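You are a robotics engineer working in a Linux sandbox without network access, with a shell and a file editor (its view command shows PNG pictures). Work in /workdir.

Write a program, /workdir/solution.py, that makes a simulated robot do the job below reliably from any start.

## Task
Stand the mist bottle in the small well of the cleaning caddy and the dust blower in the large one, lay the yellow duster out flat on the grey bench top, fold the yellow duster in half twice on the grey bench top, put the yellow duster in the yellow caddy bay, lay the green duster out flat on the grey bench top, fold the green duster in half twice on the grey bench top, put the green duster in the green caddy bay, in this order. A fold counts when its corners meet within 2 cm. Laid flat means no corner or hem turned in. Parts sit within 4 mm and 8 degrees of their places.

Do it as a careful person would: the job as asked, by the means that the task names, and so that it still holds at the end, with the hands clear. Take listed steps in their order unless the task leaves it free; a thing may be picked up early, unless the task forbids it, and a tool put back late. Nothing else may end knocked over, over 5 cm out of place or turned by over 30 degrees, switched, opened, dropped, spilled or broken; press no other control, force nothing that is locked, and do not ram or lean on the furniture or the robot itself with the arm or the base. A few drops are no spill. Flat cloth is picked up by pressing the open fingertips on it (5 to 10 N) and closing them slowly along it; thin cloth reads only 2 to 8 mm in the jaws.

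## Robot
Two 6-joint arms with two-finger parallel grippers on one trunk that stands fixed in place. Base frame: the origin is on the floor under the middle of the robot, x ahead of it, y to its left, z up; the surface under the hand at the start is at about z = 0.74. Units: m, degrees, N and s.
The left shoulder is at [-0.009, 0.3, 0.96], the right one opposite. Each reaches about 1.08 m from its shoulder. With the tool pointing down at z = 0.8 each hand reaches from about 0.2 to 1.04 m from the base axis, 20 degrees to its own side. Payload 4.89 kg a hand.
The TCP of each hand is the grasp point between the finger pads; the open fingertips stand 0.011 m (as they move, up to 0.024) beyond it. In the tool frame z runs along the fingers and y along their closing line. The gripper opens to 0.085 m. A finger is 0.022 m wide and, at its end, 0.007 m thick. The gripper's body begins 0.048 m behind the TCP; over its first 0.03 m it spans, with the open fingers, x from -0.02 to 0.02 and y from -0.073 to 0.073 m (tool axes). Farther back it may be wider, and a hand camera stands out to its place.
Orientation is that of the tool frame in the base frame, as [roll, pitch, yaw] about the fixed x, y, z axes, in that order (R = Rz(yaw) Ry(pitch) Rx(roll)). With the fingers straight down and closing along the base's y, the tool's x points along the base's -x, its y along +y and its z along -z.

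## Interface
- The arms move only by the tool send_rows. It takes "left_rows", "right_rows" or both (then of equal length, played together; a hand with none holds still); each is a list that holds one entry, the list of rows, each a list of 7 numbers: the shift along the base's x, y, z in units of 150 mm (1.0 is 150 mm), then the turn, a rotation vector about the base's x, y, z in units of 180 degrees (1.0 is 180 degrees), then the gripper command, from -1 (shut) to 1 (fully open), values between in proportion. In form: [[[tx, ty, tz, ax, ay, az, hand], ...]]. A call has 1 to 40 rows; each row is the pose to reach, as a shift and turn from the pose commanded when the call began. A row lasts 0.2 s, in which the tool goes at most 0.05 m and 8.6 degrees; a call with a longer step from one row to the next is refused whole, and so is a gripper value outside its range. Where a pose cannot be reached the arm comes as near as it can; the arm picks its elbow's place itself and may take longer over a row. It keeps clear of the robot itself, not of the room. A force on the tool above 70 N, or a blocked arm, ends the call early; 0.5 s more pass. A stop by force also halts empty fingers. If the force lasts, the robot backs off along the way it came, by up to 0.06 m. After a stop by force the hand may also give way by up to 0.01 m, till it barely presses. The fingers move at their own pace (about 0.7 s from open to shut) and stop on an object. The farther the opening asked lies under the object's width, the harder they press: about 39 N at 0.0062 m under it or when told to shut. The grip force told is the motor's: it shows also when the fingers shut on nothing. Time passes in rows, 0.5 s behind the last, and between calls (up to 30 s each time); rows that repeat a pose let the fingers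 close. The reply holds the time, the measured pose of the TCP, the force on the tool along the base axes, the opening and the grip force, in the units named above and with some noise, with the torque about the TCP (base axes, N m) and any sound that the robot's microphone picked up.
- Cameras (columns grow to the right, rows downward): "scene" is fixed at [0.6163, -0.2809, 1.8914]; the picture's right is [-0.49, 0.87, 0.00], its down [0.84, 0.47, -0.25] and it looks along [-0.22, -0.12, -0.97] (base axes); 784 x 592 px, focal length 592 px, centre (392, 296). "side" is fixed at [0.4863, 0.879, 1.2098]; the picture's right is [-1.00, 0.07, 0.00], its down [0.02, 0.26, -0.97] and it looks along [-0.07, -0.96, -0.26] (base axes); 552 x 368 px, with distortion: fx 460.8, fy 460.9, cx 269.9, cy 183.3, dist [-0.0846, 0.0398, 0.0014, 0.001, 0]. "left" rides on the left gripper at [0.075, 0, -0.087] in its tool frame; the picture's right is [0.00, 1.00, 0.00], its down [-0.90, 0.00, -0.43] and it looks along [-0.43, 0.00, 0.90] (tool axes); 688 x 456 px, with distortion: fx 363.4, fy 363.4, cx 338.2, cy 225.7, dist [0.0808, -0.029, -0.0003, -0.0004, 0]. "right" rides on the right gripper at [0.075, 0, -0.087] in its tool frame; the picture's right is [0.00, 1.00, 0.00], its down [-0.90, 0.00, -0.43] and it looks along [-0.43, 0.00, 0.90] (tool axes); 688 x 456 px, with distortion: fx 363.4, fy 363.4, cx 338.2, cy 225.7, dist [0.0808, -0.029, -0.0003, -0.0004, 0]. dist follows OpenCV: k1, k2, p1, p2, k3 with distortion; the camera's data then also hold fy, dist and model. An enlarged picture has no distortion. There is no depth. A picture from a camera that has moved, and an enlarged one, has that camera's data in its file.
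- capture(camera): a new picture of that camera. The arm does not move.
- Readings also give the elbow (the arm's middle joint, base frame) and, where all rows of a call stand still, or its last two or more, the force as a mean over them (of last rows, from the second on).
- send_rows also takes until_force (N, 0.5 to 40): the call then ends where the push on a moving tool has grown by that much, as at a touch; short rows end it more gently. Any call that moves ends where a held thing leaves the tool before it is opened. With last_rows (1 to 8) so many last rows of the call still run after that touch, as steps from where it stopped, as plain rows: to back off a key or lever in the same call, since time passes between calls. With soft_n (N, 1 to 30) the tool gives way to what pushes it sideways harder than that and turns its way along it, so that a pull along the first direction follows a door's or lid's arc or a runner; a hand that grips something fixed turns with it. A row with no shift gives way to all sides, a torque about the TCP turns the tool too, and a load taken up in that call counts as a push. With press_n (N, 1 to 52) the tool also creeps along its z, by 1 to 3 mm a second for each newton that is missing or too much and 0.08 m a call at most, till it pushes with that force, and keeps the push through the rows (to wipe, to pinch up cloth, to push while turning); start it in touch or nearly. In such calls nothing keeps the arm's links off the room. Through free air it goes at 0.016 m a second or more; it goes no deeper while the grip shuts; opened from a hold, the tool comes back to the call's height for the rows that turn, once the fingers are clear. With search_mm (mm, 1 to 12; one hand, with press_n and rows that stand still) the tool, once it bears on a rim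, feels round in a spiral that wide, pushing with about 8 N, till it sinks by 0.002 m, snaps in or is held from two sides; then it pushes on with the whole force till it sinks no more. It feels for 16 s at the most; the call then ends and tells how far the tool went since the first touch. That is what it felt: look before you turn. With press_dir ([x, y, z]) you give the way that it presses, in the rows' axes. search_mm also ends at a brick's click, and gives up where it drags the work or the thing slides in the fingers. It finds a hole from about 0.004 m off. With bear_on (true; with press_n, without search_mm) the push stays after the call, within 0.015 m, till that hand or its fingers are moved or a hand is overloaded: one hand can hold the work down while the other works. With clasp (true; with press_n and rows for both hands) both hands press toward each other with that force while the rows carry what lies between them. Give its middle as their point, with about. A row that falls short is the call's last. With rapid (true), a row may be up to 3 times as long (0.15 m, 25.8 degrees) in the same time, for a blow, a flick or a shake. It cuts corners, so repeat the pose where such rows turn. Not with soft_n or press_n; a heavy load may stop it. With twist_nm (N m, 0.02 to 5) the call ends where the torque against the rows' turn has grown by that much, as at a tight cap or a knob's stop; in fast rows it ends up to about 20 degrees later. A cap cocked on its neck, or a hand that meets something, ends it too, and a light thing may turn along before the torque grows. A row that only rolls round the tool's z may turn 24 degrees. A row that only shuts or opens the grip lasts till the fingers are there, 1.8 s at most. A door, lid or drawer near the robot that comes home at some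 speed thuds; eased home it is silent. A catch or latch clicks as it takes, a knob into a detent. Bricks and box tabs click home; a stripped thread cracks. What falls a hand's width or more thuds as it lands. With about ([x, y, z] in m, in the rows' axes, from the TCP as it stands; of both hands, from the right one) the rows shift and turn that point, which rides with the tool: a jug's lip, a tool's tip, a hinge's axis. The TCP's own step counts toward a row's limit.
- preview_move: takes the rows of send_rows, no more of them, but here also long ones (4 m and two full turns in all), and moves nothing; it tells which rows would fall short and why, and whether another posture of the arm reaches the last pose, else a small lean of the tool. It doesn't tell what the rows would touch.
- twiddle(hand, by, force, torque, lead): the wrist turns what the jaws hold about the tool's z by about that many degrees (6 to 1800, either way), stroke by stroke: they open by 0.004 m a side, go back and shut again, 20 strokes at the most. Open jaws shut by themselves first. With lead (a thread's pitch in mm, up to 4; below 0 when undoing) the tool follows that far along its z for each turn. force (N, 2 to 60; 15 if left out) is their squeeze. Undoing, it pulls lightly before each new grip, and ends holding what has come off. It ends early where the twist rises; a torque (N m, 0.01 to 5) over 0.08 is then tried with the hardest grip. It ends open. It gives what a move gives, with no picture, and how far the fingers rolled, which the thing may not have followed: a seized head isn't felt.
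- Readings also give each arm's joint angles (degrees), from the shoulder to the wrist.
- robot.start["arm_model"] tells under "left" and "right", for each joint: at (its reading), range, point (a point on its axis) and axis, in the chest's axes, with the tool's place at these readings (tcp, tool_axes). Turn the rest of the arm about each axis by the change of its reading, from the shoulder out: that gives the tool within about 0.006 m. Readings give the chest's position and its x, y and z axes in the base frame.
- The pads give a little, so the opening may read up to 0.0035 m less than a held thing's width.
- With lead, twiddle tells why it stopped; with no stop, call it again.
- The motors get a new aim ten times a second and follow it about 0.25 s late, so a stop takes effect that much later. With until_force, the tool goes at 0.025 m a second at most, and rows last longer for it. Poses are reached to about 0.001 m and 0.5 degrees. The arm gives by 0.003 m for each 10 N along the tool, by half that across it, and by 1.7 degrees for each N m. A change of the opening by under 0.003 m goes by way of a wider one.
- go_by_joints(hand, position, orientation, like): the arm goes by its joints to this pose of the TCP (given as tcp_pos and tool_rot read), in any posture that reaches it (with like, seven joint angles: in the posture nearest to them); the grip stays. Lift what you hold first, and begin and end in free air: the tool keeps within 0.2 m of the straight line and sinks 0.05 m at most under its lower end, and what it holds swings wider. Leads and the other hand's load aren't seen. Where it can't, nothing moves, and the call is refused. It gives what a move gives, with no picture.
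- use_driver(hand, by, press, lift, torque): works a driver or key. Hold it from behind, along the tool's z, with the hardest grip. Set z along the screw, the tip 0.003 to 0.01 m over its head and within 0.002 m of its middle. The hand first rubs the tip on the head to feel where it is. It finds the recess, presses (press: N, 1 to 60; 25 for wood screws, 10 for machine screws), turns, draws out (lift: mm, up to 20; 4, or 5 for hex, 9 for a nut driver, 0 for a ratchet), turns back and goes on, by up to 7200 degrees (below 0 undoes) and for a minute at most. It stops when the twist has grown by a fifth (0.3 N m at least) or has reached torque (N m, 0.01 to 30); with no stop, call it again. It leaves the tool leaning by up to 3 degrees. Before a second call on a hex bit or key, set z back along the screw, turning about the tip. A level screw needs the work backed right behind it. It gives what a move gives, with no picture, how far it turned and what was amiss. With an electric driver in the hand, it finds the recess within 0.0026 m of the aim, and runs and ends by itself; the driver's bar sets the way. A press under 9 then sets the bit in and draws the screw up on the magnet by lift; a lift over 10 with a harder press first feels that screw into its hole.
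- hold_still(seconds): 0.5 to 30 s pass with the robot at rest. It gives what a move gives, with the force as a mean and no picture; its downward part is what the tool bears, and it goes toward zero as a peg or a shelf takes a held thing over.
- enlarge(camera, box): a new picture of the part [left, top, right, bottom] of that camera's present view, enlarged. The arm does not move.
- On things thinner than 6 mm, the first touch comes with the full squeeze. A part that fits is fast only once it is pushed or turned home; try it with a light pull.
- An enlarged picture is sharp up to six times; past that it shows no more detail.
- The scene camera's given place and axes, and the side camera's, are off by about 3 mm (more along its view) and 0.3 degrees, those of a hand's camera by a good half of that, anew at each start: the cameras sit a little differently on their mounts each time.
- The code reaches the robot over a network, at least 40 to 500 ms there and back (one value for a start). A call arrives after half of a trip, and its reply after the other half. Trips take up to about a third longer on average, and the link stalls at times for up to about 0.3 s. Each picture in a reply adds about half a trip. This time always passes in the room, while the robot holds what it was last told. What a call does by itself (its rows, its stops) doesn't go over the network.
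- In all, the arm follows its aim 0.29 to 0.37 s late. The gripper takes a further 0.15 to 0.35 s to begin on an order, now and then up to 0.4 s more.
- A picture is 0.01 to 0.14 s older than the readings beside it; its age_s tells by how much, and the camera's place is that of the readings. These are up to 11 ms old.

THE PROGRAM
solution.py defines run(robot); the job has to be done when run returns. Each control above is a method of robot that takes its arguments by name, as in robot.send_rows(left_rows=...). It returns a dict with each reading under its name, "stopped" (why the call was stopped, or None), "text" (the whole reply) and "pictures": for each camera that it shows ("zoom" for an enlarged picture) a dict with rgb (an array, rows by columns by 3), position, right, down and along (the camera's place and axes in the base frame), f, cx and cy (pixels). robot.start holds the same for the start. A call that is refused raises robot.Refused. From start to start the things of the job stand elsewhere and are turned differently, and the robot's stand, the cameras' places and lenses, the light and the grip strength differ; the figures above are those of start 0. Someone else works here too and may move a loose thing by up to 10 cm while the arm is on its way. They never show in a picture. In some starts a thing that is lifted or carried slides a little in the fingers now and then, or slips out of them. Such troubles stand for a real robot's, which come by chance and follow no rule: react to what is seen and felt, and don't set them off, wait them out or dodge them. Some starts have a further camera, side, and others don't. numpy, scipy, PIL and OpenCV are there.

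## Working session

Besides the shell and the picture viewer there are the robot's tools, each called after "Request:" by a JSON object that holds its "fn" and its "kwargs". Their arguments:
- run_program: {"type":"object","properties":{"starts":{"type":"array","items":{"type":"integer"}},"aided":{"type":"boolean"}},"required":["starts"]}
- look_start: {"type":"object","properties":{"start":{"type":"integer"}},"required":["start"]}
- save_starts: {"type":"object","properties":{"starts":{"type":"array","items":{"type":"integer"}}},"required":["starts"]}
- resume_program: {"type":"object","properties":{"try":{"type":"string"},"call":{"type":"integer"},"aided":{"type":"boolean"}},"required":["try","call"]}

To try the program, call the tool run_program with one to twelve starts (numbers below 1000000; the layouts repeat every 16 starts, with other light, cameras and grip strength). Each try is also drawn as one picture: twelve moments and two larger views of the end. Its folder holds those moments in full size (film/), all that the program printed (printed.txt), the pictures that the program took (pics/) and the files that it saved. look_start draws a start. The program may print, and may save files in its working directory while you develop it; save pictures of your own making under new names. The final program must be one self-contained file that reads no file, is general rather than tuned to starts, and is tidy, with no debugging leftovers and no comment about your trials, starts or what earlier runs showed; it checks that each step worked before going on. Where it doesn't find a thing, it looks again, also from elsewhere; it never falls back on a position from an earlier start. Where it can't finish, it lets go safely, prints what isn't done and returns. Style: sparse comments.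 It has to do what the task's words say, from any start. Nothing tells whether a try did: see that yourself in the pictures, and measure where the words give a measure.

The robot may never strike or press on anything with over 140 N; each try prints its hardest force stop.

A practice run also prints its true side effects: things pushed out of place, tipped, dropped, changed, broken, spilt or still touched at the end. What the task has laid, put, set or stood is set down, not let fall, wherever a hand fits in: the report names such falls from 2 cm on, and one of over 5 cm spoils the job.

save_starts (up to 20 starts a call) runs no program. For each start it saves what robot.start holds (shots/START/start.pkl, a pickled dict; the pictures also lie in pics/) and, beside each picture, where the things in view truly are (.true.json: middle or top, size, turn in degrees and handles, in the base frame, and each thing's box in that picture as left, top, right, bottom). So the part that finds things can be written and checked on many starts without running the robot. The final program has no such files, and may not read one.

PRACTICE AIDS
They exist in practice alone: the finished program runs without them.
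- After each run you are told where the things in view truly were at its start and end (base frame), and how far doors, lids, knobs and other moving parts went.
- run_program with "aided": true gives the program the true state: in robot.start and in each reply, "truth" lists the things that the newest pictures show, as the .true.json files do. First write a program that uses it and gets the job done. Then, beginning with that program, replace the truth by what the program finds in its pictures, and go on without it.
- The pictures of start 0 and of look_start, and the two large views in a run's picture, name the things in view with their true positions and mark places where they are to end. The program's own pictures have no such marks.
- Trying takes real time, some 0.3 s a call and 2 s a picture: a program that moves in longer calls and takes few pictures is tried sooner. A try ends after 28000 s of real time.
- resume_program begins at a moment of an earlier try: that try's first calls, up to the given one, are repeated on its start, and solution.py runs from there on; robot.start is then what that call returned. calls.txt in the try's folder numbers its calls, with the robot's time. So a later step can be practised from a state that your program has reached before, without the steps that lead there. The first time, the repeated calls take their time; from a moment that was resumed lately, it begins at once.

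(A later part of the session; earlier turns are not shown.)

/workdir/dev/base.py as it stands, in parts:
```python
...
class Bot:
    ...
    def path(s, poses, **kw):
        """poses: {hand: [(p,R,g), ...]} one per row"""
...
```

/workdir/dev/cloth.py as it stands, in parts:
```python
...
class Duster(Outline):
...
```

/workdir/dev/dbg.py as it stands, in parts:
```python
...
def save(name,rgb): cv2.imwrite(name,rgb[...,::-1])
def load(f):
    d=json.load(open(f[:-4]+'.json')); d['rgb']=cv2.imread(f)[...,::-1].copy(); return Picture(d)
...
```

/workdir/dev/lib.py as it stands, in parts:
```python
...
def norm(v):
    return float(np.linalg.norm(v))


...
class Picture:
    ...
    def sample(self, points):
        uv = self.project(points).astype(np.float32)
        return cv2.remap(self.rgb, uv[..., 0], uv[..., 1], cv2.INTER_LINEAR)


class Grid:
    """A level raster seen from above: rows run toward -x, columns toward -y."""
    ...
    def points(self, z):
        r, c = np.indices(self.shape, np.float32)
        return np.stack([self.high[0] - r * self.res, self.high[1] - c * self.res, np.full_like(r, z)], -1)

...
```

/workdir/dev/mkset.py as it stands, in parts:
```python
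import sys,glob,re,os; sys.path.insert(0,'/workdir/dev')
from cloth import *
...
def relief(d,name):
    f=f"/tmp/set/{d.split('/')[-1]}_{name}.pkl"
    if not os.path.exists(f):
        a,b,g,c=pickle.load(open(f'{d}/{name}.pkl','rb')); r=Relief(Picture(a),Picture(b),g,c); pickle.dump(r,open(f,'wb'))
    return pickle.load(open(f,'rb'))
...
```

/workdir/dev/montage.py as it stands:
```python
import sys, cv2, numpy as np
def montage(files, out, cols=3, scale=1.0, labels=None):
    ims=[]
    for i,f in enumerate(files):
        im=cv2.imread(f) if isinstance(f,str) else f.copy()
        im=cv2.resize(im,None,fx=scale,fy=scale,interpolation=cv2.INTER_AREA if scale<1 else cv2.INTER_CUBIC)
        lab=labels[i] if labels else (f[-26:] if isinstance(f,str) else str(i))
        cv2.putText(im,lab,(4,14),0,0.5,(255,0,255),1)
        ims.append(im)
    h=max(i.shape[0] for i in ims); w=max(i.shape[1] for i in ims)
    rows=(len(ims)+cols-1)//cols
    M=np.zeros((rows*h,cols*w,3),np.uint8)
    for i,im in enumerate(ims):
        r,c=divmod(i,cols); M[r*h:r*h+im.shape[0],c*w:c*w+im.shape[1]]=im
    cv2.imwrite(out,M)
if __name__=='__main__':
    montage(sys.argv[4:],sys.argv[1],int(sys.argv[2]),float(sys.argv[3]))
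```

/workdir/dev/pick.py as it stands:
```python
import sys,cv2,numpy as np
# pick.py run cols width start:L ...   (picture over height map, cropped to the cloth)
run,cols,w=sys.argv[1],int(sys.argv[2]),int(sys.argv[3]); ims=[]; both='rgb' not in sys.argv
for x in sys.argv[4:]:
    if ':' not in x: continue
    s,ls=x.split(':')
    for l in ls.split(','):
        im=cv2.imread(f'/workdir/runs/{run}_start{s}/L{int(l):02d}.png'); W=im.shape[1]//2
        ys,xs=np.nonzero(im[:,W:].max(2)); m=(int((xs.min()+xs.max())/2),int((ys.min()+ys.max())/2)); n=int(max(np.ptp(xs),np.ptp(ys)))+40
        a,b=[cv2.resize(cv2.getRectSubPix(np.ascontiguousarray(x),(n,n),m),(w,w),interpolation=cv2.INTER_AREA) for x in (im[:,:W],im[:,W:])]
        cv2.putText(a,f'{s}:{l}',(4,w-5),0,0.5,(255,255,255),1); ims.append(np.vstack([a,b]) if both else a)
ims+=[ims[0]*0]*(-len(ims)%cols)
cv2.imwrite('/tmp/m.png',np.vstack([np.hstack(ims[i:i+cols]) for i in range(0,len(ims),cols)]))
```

View /tmp/m1.png

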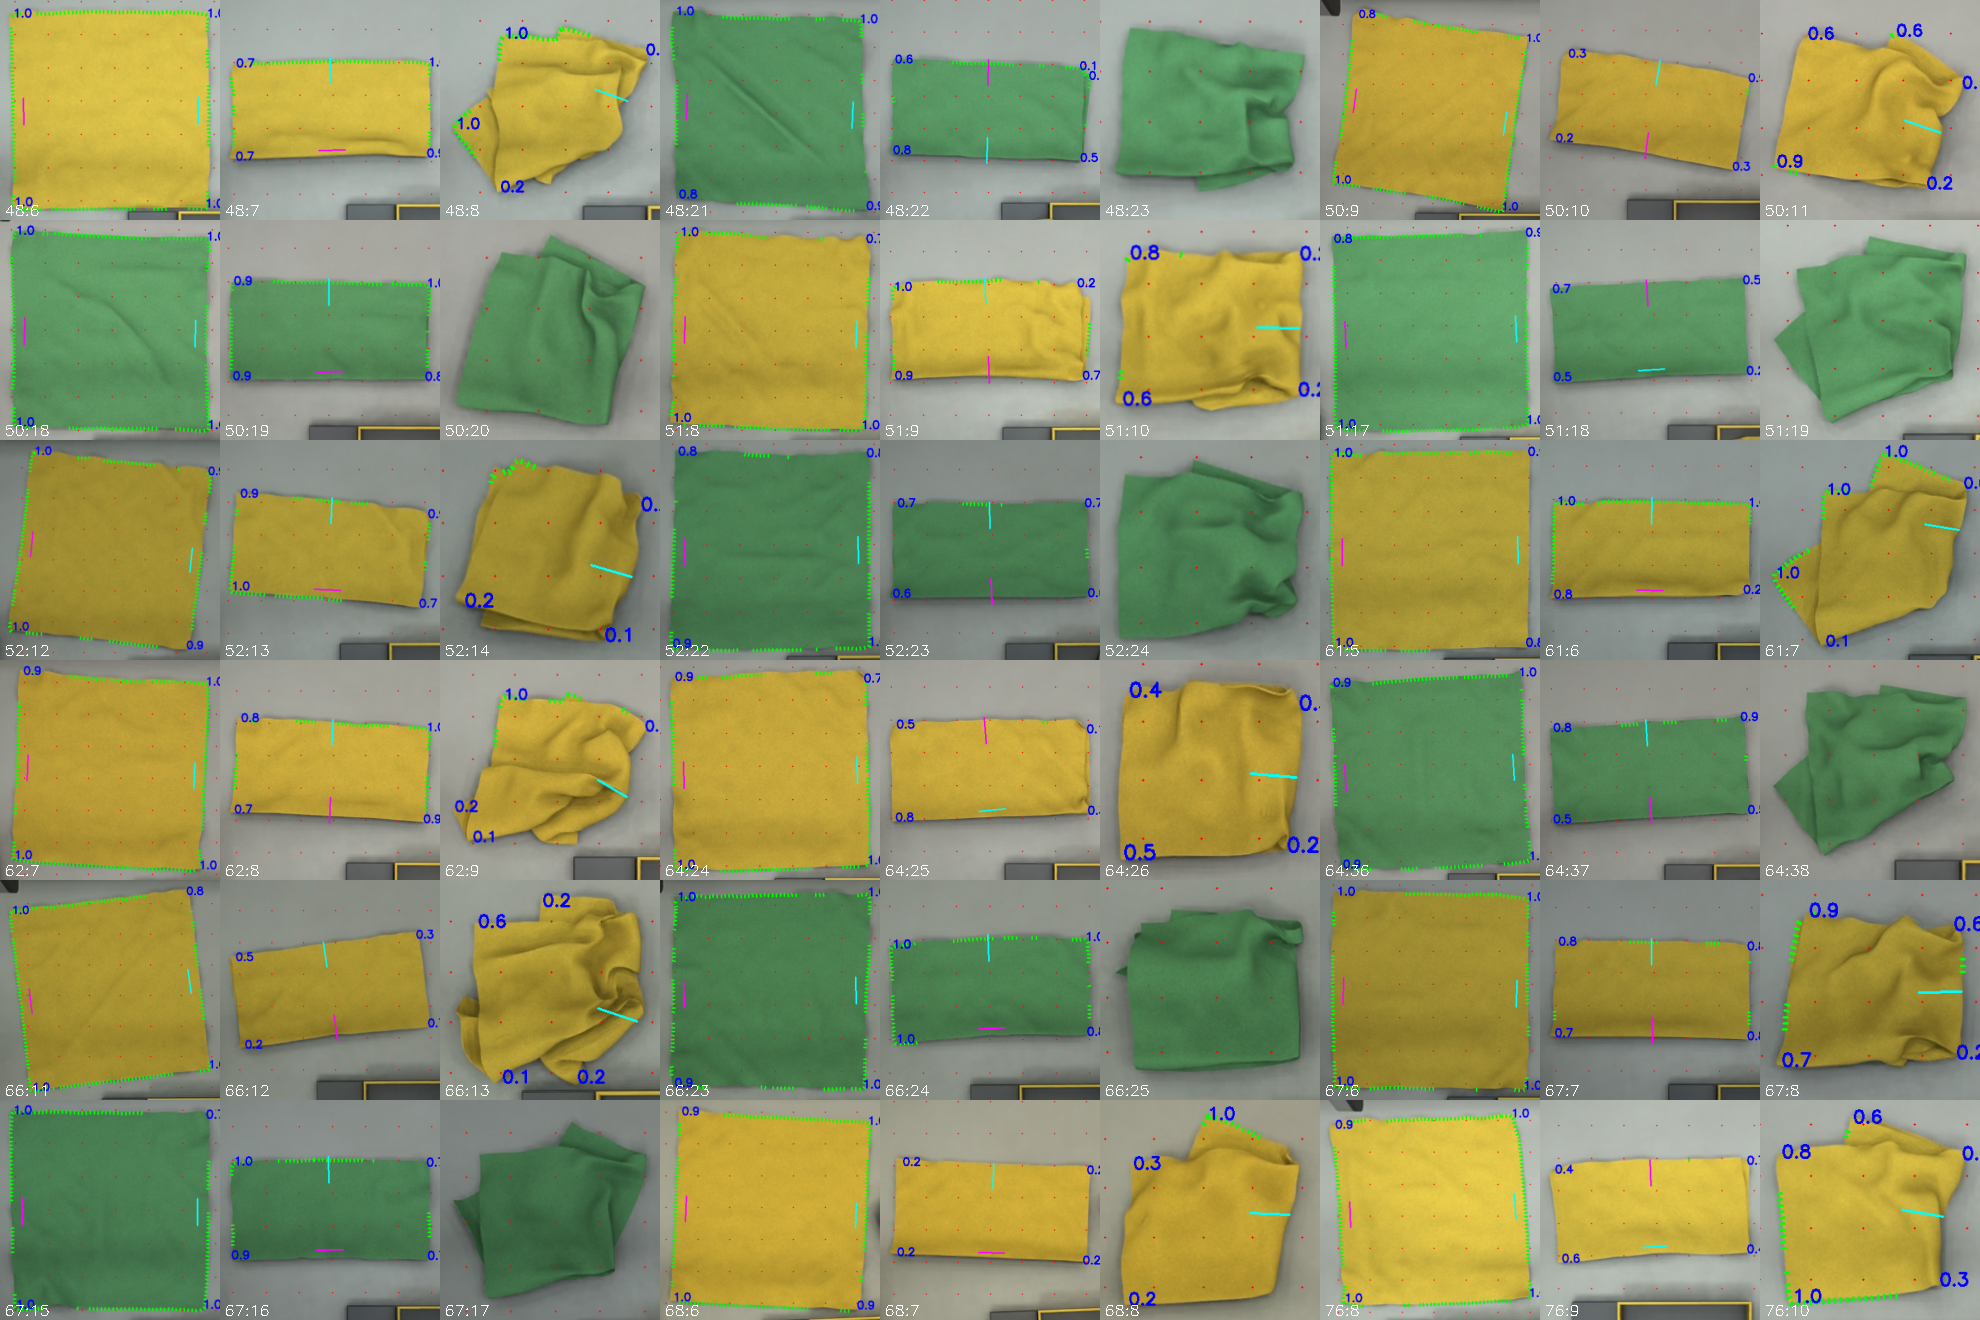

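View /tmp/m.png

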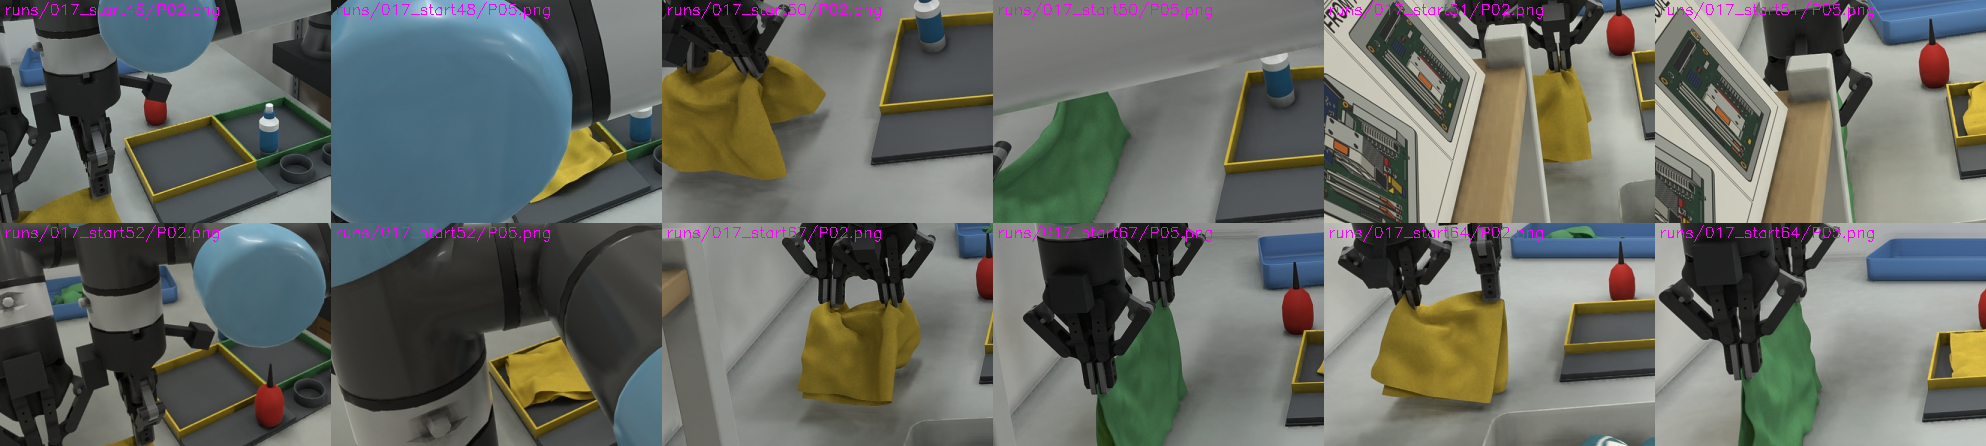

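```bash
cd /workdir; head -12 runs/017_start68/log.txt | cut -c1-230; grep -A9 "STEP green" runs/017_start76/log.txt | cut -c1-250; for s in 61 62 64 66; do grep look runs/017_start$s/log.txt | awk '$6>0.94' | cut -d' ' -f3,6-14 | head -9; done; python3 dev/montage.py /tmp/m.png 4 0.45 runs/017_start68/L01.png runs/017_start76/L12.png runs/017_start61/L15.png runs/017_start62/L19.png runs/017_start62/L25.png runs/017_start61/L41.png runs/017_start64/L20.png runs/017_start48/L19.png
```

```text
[0|0|c0] STEP yellow
[5|9|c4] look L01 right area 0.2091 sides [0.138,0.12,0.107,0.157] top 0.08393 notch 0.02271 bulge 0.01961 corners (0.2 0.1112 0.09427 0.08166 0.007709)
[12|30|c7] pressed right [0.478, -0.7054, 0.7722] [180.0, -0.1, 149.6] F[-0.08, 0.07, 3.8] w=0.0457 ff=0.5
[24|105|c9] pinched right [0.4781, -0.7064, 0.7746] [180.0, -0.2, 149.7] F[-0.04, -0.13, 1.85] w=0.0029 ff=36.3
[24|105|c9] trail right 1
[39|180|c15] look L02 right area 0.4448 sides [0.085,0.274,0.276,0.204] top 0.03546 notch 0.02645 bulge 0.0246 corners (0.5409 0.08937 0.08686 0 0)
[39|180|c15] option 0.903 [0.769,-0.113] [1.006,0.028] 13 0.5582
[39|180|c15] option 0.6942 [1.006,0.028] [0.832,0.195] 13 0.5582
[39|181|c15] option 0.6919 [0.806,0.158] [0.769,-0.113] 13 0.5582
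[39|181|c15] option 0.6591 [0.832,0.195] [0.769,-0.113] 13 0.5582
[39|181|c15] option 0.6582 [1.006,0.028] [0.886,0.19] 12 0.5582
[39|181|c15] option 0.6164 [1.006,0.028] [0.856,0.197] 13 0.5582
[277|968|c138] STEP green
[283|977|c142] look L12 right area 0.2465 sides [0.182,0.16,0.201,0.044] top 0.08022 notch 0.01544 bulge 0.03253 corners (0.6743 0.2 0.1315 0.01484 0)
[293|1005|c146] pressed left [0.4041, -0.3677, 0.7698] [-179.5, 0.1, -180.0] F[-0.13, 0.21, 5.83] w=0.0458 ff=0.9
[304|1066|c148] pinched left [0.4044, -0.3678, 0.7745] [-179.7, -0.3, -180.0] F[-0.02, -0.1, 1.63] w=0.0044 ff=20.5
[304|1066|c148] trail left 1
[306|1076|c149]    note: left hand out of reach, approached as far as the arm can: row 7 (row 7: the arm would meet the other arm; short by 0.015 m and 1.0 degrees)
[307|1082|c150] TIGHT ((-0.003601 0.2023 0.06957 0.2477) [0.487,-0.297,1.021] [0.663,-0.335,1.009])
[309|1086|c151]    note: left hand out of reach, approached as far as the arm can: row 1 (row 1: the arm would meet the other arm; short by 0.04 m and 0.0 degrees)
[309|1086|c151] MISHAP out of reach left [0.4779, -0.3399, 1.0224] [-173.1, 4.2, -179.8] F[-0.1, -0.5, -0.8] w=0.0473 ff=0.0 right [0.6624, -0.3355, 1.0068] [179.9, 0.1, -179.6] F[0.2, 0.1, -0.5] w=0.0856 ff=0.0
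[311|1088|c152] TIGHT ((-0.001065 0.2074 0.07476 0.2431) [0.488,-0.291,1.021] [0.665,-0.331,1.014])
L04 0.9709 sides [0.272,0.282,0.279,0.286] top 0.01283 notch 0.003095 bulge 0.01005
L05 0.9832 sides [0.283,0.283,0.284,0.289] top 0.011 notch 0.002253 bulge 0.004374
L15 0.9657 sides [0.274,0.271,0.287,0.285] top 0.01181 notch 0.003644 bulge 0.01489
L17 0.9441 sides [0.272,0.271,0.291,0.275] top 0.01341 notch 0.03442 bulge 0.01567
L18 0.9609 sides [0.272,0.273,0.284,0.285] top 0.01223 notch 0.004236 bulge 0.01449
L19 0.9428 sides [0.272,0.271,0.265,0.281] top 0.02328 notch 0.03501 bulge 0.01476
L22 0.9403 sides [0.283,0.257,0.28,0.283] top 0.01035 notch 0.01879 bulge 0.02597
L25 0.9494 sides [0.272,0.271,0.284,0.281] top 0.01117 notch 0.003523 bulge 0.01557
L26 0.9556 sides [0.276,0.272,0.283,0.283] top 0.011 notch 0.005286 bulge 0.01651
L06 0.9633 sides [0.286,0.284,0.265,0.28] top 0.01519 notch 0.0111 bulge 0.01859
L07 0.9936 sides [0.288,0.289,0.288,0.285] top 0.009417 notch 0.003861 bulge 0.003656
L16 0.9574 sides [0.278,0.278,0.266,0.271] top 0.01442 notch 0.008821 bulge 0.01453
L17 0.9844 sides [0.285,0.289,0.28,0.276] top 0.01101 notch 0.007628 bulge 0.01196
L18 0.9486 sides [0.277,0.283,0.28,0.273] top 0.01073 notch 0.007455 bulge 0.01311
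L19 0.9858 sides [0.283,0.289,0.282,0.276] top 0.01141 notch 0.008283 bulge 0.01223
L20 0.9842 sides [0.285,0.288,0.283,0.276] top 0.01034 notch 0.009202 bulge 0.01354
L21 0.9672 sides [0.279,0.289,0.27,0.275] top 0.01233 notch 0.00772 bulge 0.01291
L22 0.9827 sides [0.286,0.29,0.28,0.274] top 0.01036 notch 0.009074 bulge 0.01343
L18 0.9718 sides [0.282,0.275,0.28,0.273] top 0.01284 notch 0.001382 bulge 0.0129
L19 0.9623 sides [0.28,0.283,0.281,0.273] top 0.01019 notch 0.001628 bulge 0.01232
L20 0.9968 sides [0.286,0.287,0.276,0.285] top 0.00954 notch 0.009483 bulge 0.01199
L21 0.9944 sides [0.287,0.287,0.272,0.286] top 0.009623 notch 0.0001617 bulge 0.0144
L22 0.9718 sides [0.282,0.29,0.262,0.284] top 0.01303 notch 0.002802 bulge 0.0113
L23 0.9883 sides [0.285,0.286,0.272,0.286] top 0.009353 notch 0.003582 bulge 0.01269
L24 0.9896 sides [0.284,0.287,0.28,0.28] top 0.00967 notch 0.004066 bulge 0.00651
L34 0.942 sides [0.284,0.274,0.26,0.285] top 0.0186 notch 0.005217 bulge 0.008427
L35 0.977 sides [0.282,0.278,0.285,0.287] top 0.01268 notch 0.004246 bulge 0.01067
L05 0.9634 sides [0.28,0.284,0.287,0.282] top 0.01182 notch 0.01907 bulge 0.004909
L07 0.9557 sides [0.287,0.288,0.288,0.285] top 0.01243 notch 0.03857 bulge 0.002952
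L08 0.9811 sides [0.29,0.289,0.286,0.284] top 0.009894 notch 0.0244 bulge 0.003986
L11 1.002 sides [0.292,0.289,0.286,0.285] top 0.0095 notch 0.0007038 bulge 0.004897
L22 0.9495 sides [0.268,0.283,0.267,0.278] top 0.01777 notch 0.006128 bulge 0.01833
L23 0.9704 sides [0.279,0.282,0.289,0.286] top 0.009403 notch 0.004461 bulge 0.007256
```

View /tmp/m.png

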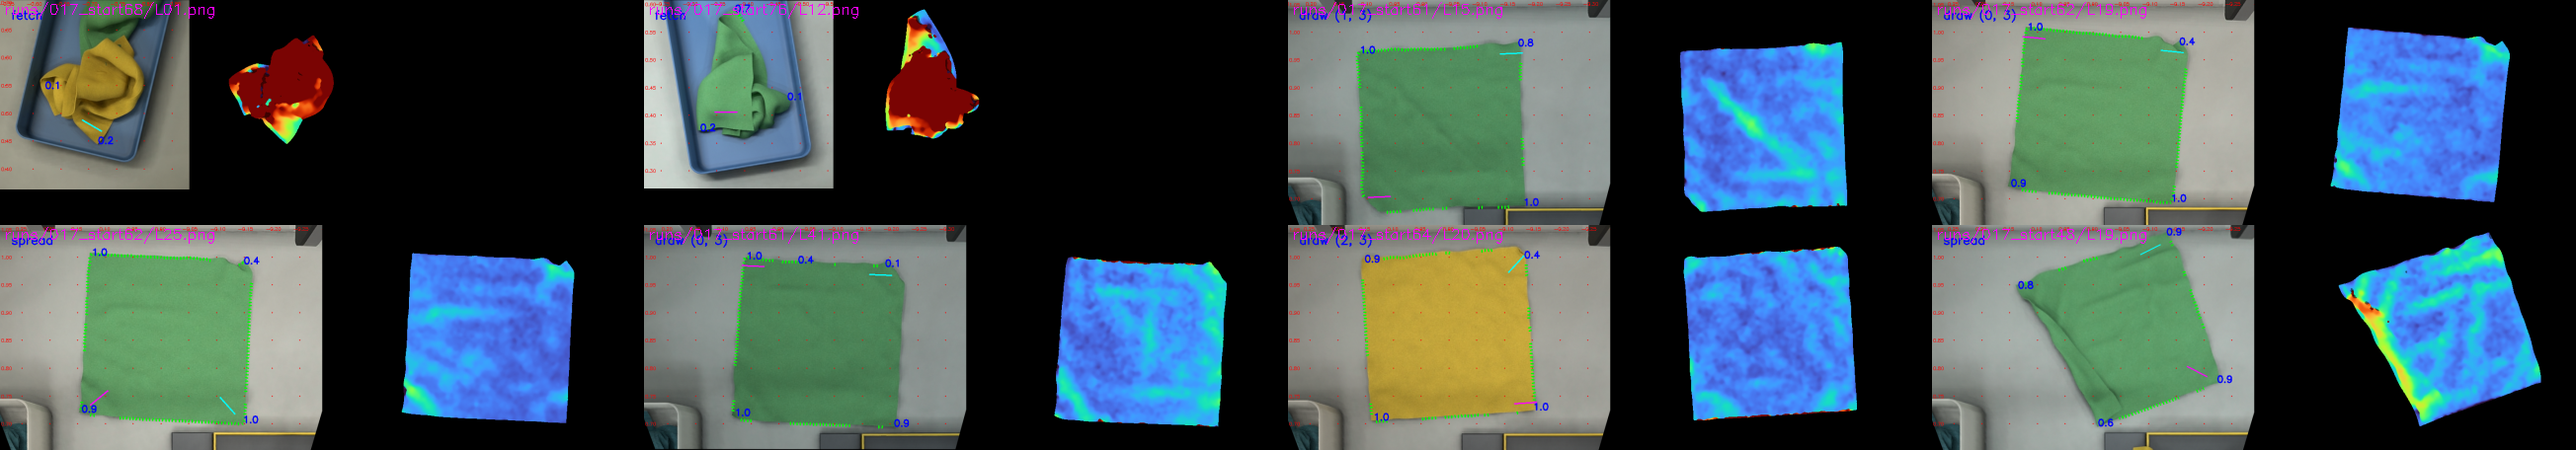

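View /workdir/runs/017_start68/film.png

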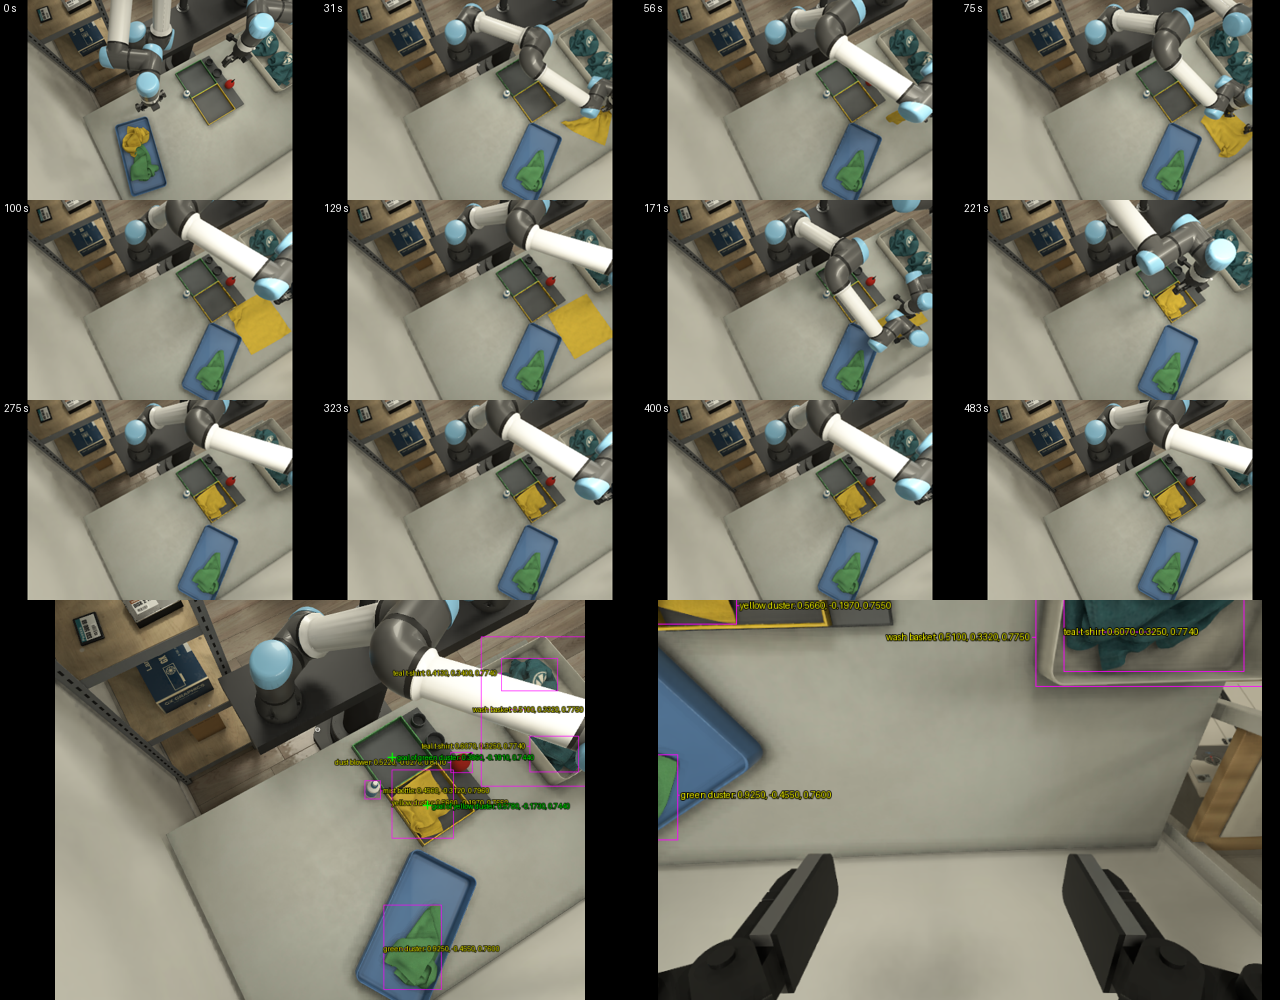

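```bash
cd /workdir; cat > dev/corn.py <<'E'
import sys; sys.path.insert(0,'/workdir/dev')
from mkset import *
# corn.py run start:L,L ... : the worst corner of each look, enlarged
ims=[]
for x in sys.argv[2:]:
    s,ls=x.split(':')
    for l in ls.split(','):
        d=f'/workdir/runs/{sys.argv[1]}_start{s}'; v=Duster(relief(d,f'L{int(l):02d}'))
        k=int(np.argmax([norm(v.square[k]-v.quad[k]) for k in range(4)]))
        c=v.square[k]+(v.square.mean(0)-v.square[k])*0.15
        pic=Picture(pickle.load(open(f'{d}/L{int(l):02d}.pkl','rb'))[0]); g=Grid(c[:2]-0.045,c[:2]+0.045,0.09/220)
        im=cv2.resize(pic.sample(g.points(TOP+0.003)),(220,220)); im=np.clip((im.astype(float)-im.mean())*1.8+140,0,255).astype(np.uint8)
        cv2.putText(im,f'{s}:{l} k{k}',(4,215),0,0.5,(255,255,255),1); ims.append(im)
ims+=[ims[0]*0]*(-len(ims)%9)
save('/tmp/m.png',np.vstack([np.hstack(ims[i:i+9]) for i in range(0,len(ims),9)]))
E
python3 dev/corn.py 017 62:15,16,17,20,21,25,26,33,41 62:45,51,55 61:14,15,18,19,24,29,34,41,44,49,53 64:18,20,21,22,23,24 62:6,7 66:22,23 64:34,35,36
```

```text
(no output)
```

View /tmp/m.png

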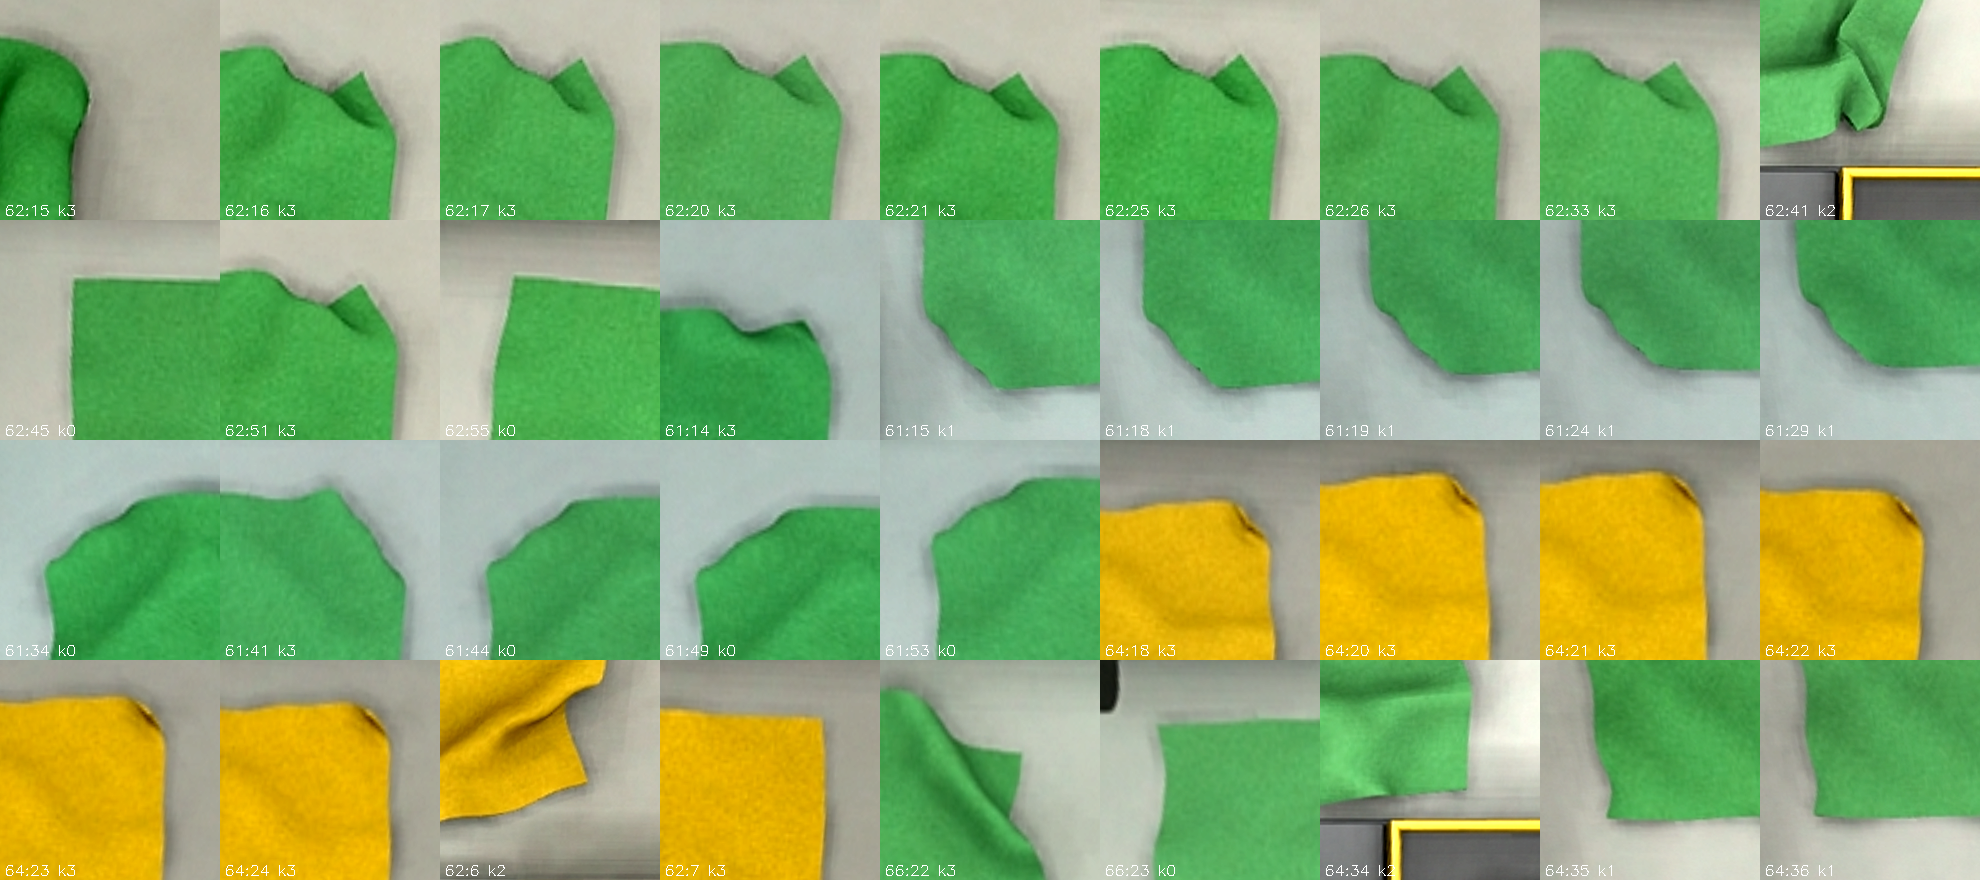

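```bash
cd /workdir; python3 dev/pick.py 017 6 330 62:11,12,13,14,15,16 61:9,10,11,12,13,14 64:13,14,15,16,17,18 rgb; grep -E "pinched" runs/017_start62/log.txt | sed -n 12,20p | awk '{print $1,$3,$(NF-1),$NF}' | tr '\n' ';'; echo;  grep -E "pinched" runs/017_start61/log.txt | sed -n 11,20p | awk '{print $1,$3,$(NF-1),$NF}' | tr '\n' ';'
```

```text
[198|642|c95] left w=0.0017 ff=21.0;[198|642|c95] right w=0.002 ff=20.7;[231|731|c111] right w=0.0034 ff=20.9;[278|918|c133] right w=0.0063 ff=9.8;[305|1013|c144] right w=0.0024 ff=20.2;[305|1013|c144] left w=0.0036 ff=20.5;[338|1134|c159] right w=0.0028 ff=20.7;[348|1172|c162] right w=0.0498 ff=0.0;[364|1217|c171] left w=0.0024 ff=20.3;
[132|421|c62] right w=0.0023 ff=38.5;[160|506|c76] left w=0.0021 ff=13.2;[160|506|c76] right w=0.0026 ff=38.8;[191|593|c92] right w=0.0032 ff=38.5;[229|721|c113] right w=0.0027 ff=38.4;[258|820|c124] left w=0.0034 ff=38.7;[258|820|c124] right w=0.0021 ff=38.9;[272|906|c131] left w=0.0498 ff=0.5;[272|906|c131] right w=0.0505 ff=0.1;[285|939|c138] right w=0.0019 ff=39.1;
```

View /tmp/m.png

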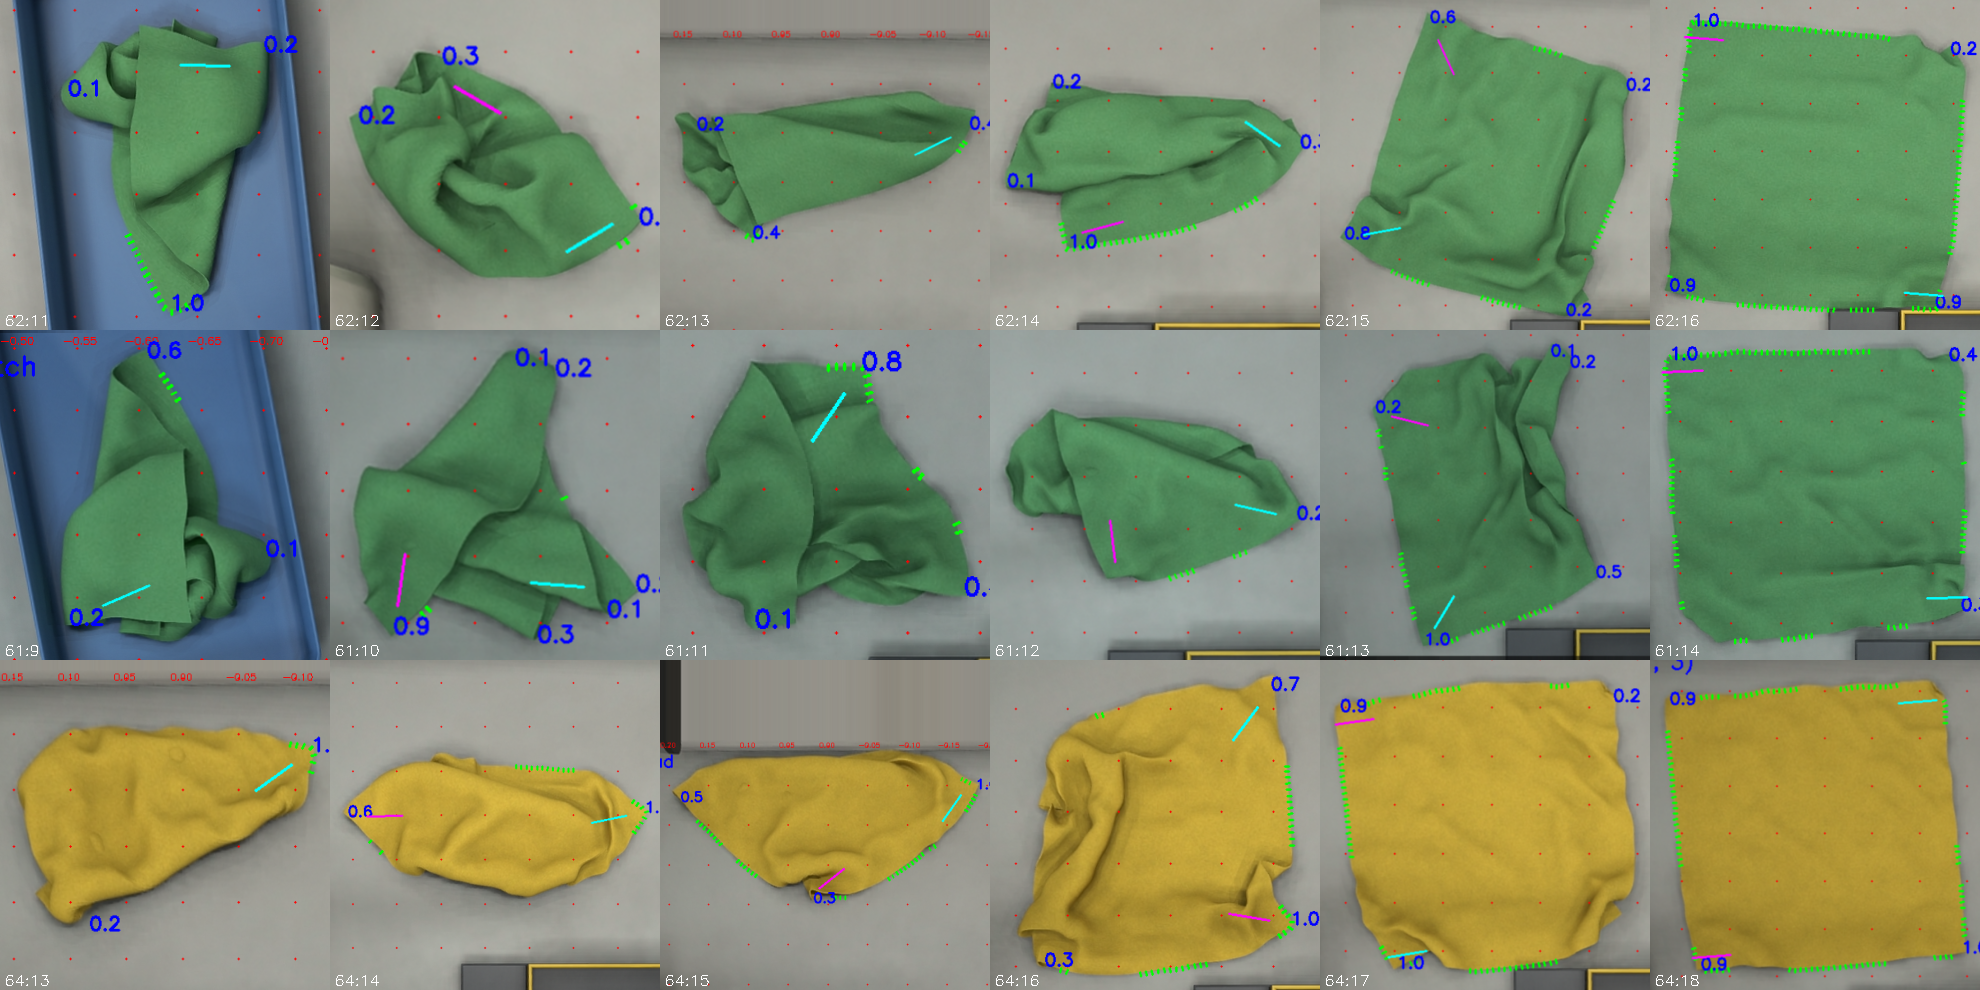

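```bash
cd /workdir; python3 dev/pick.py 017 8 248 60:2,3,4,5,6,7,8,9,10,11,12,13,14,15,16,17,18,19,20,21,22,23,24,25 64:2,3,4,5,6,7,9,10 rgb; grep taut runs/017_start60/log.txt | awk '{printf "%s/%s ", $(NF-1)*1000,$NF*1000}'
```

```text
3.5/2.2 2.8/3.2 2.2/2.5 2.6/3.9 3.6/5.3 2.9/2.5 3/2 2/5.7 2.8/3.6 2.4/3.2 2.3/2.9 2.1/3.4 2/2.3 2.6/3 1.9/2.1 
```

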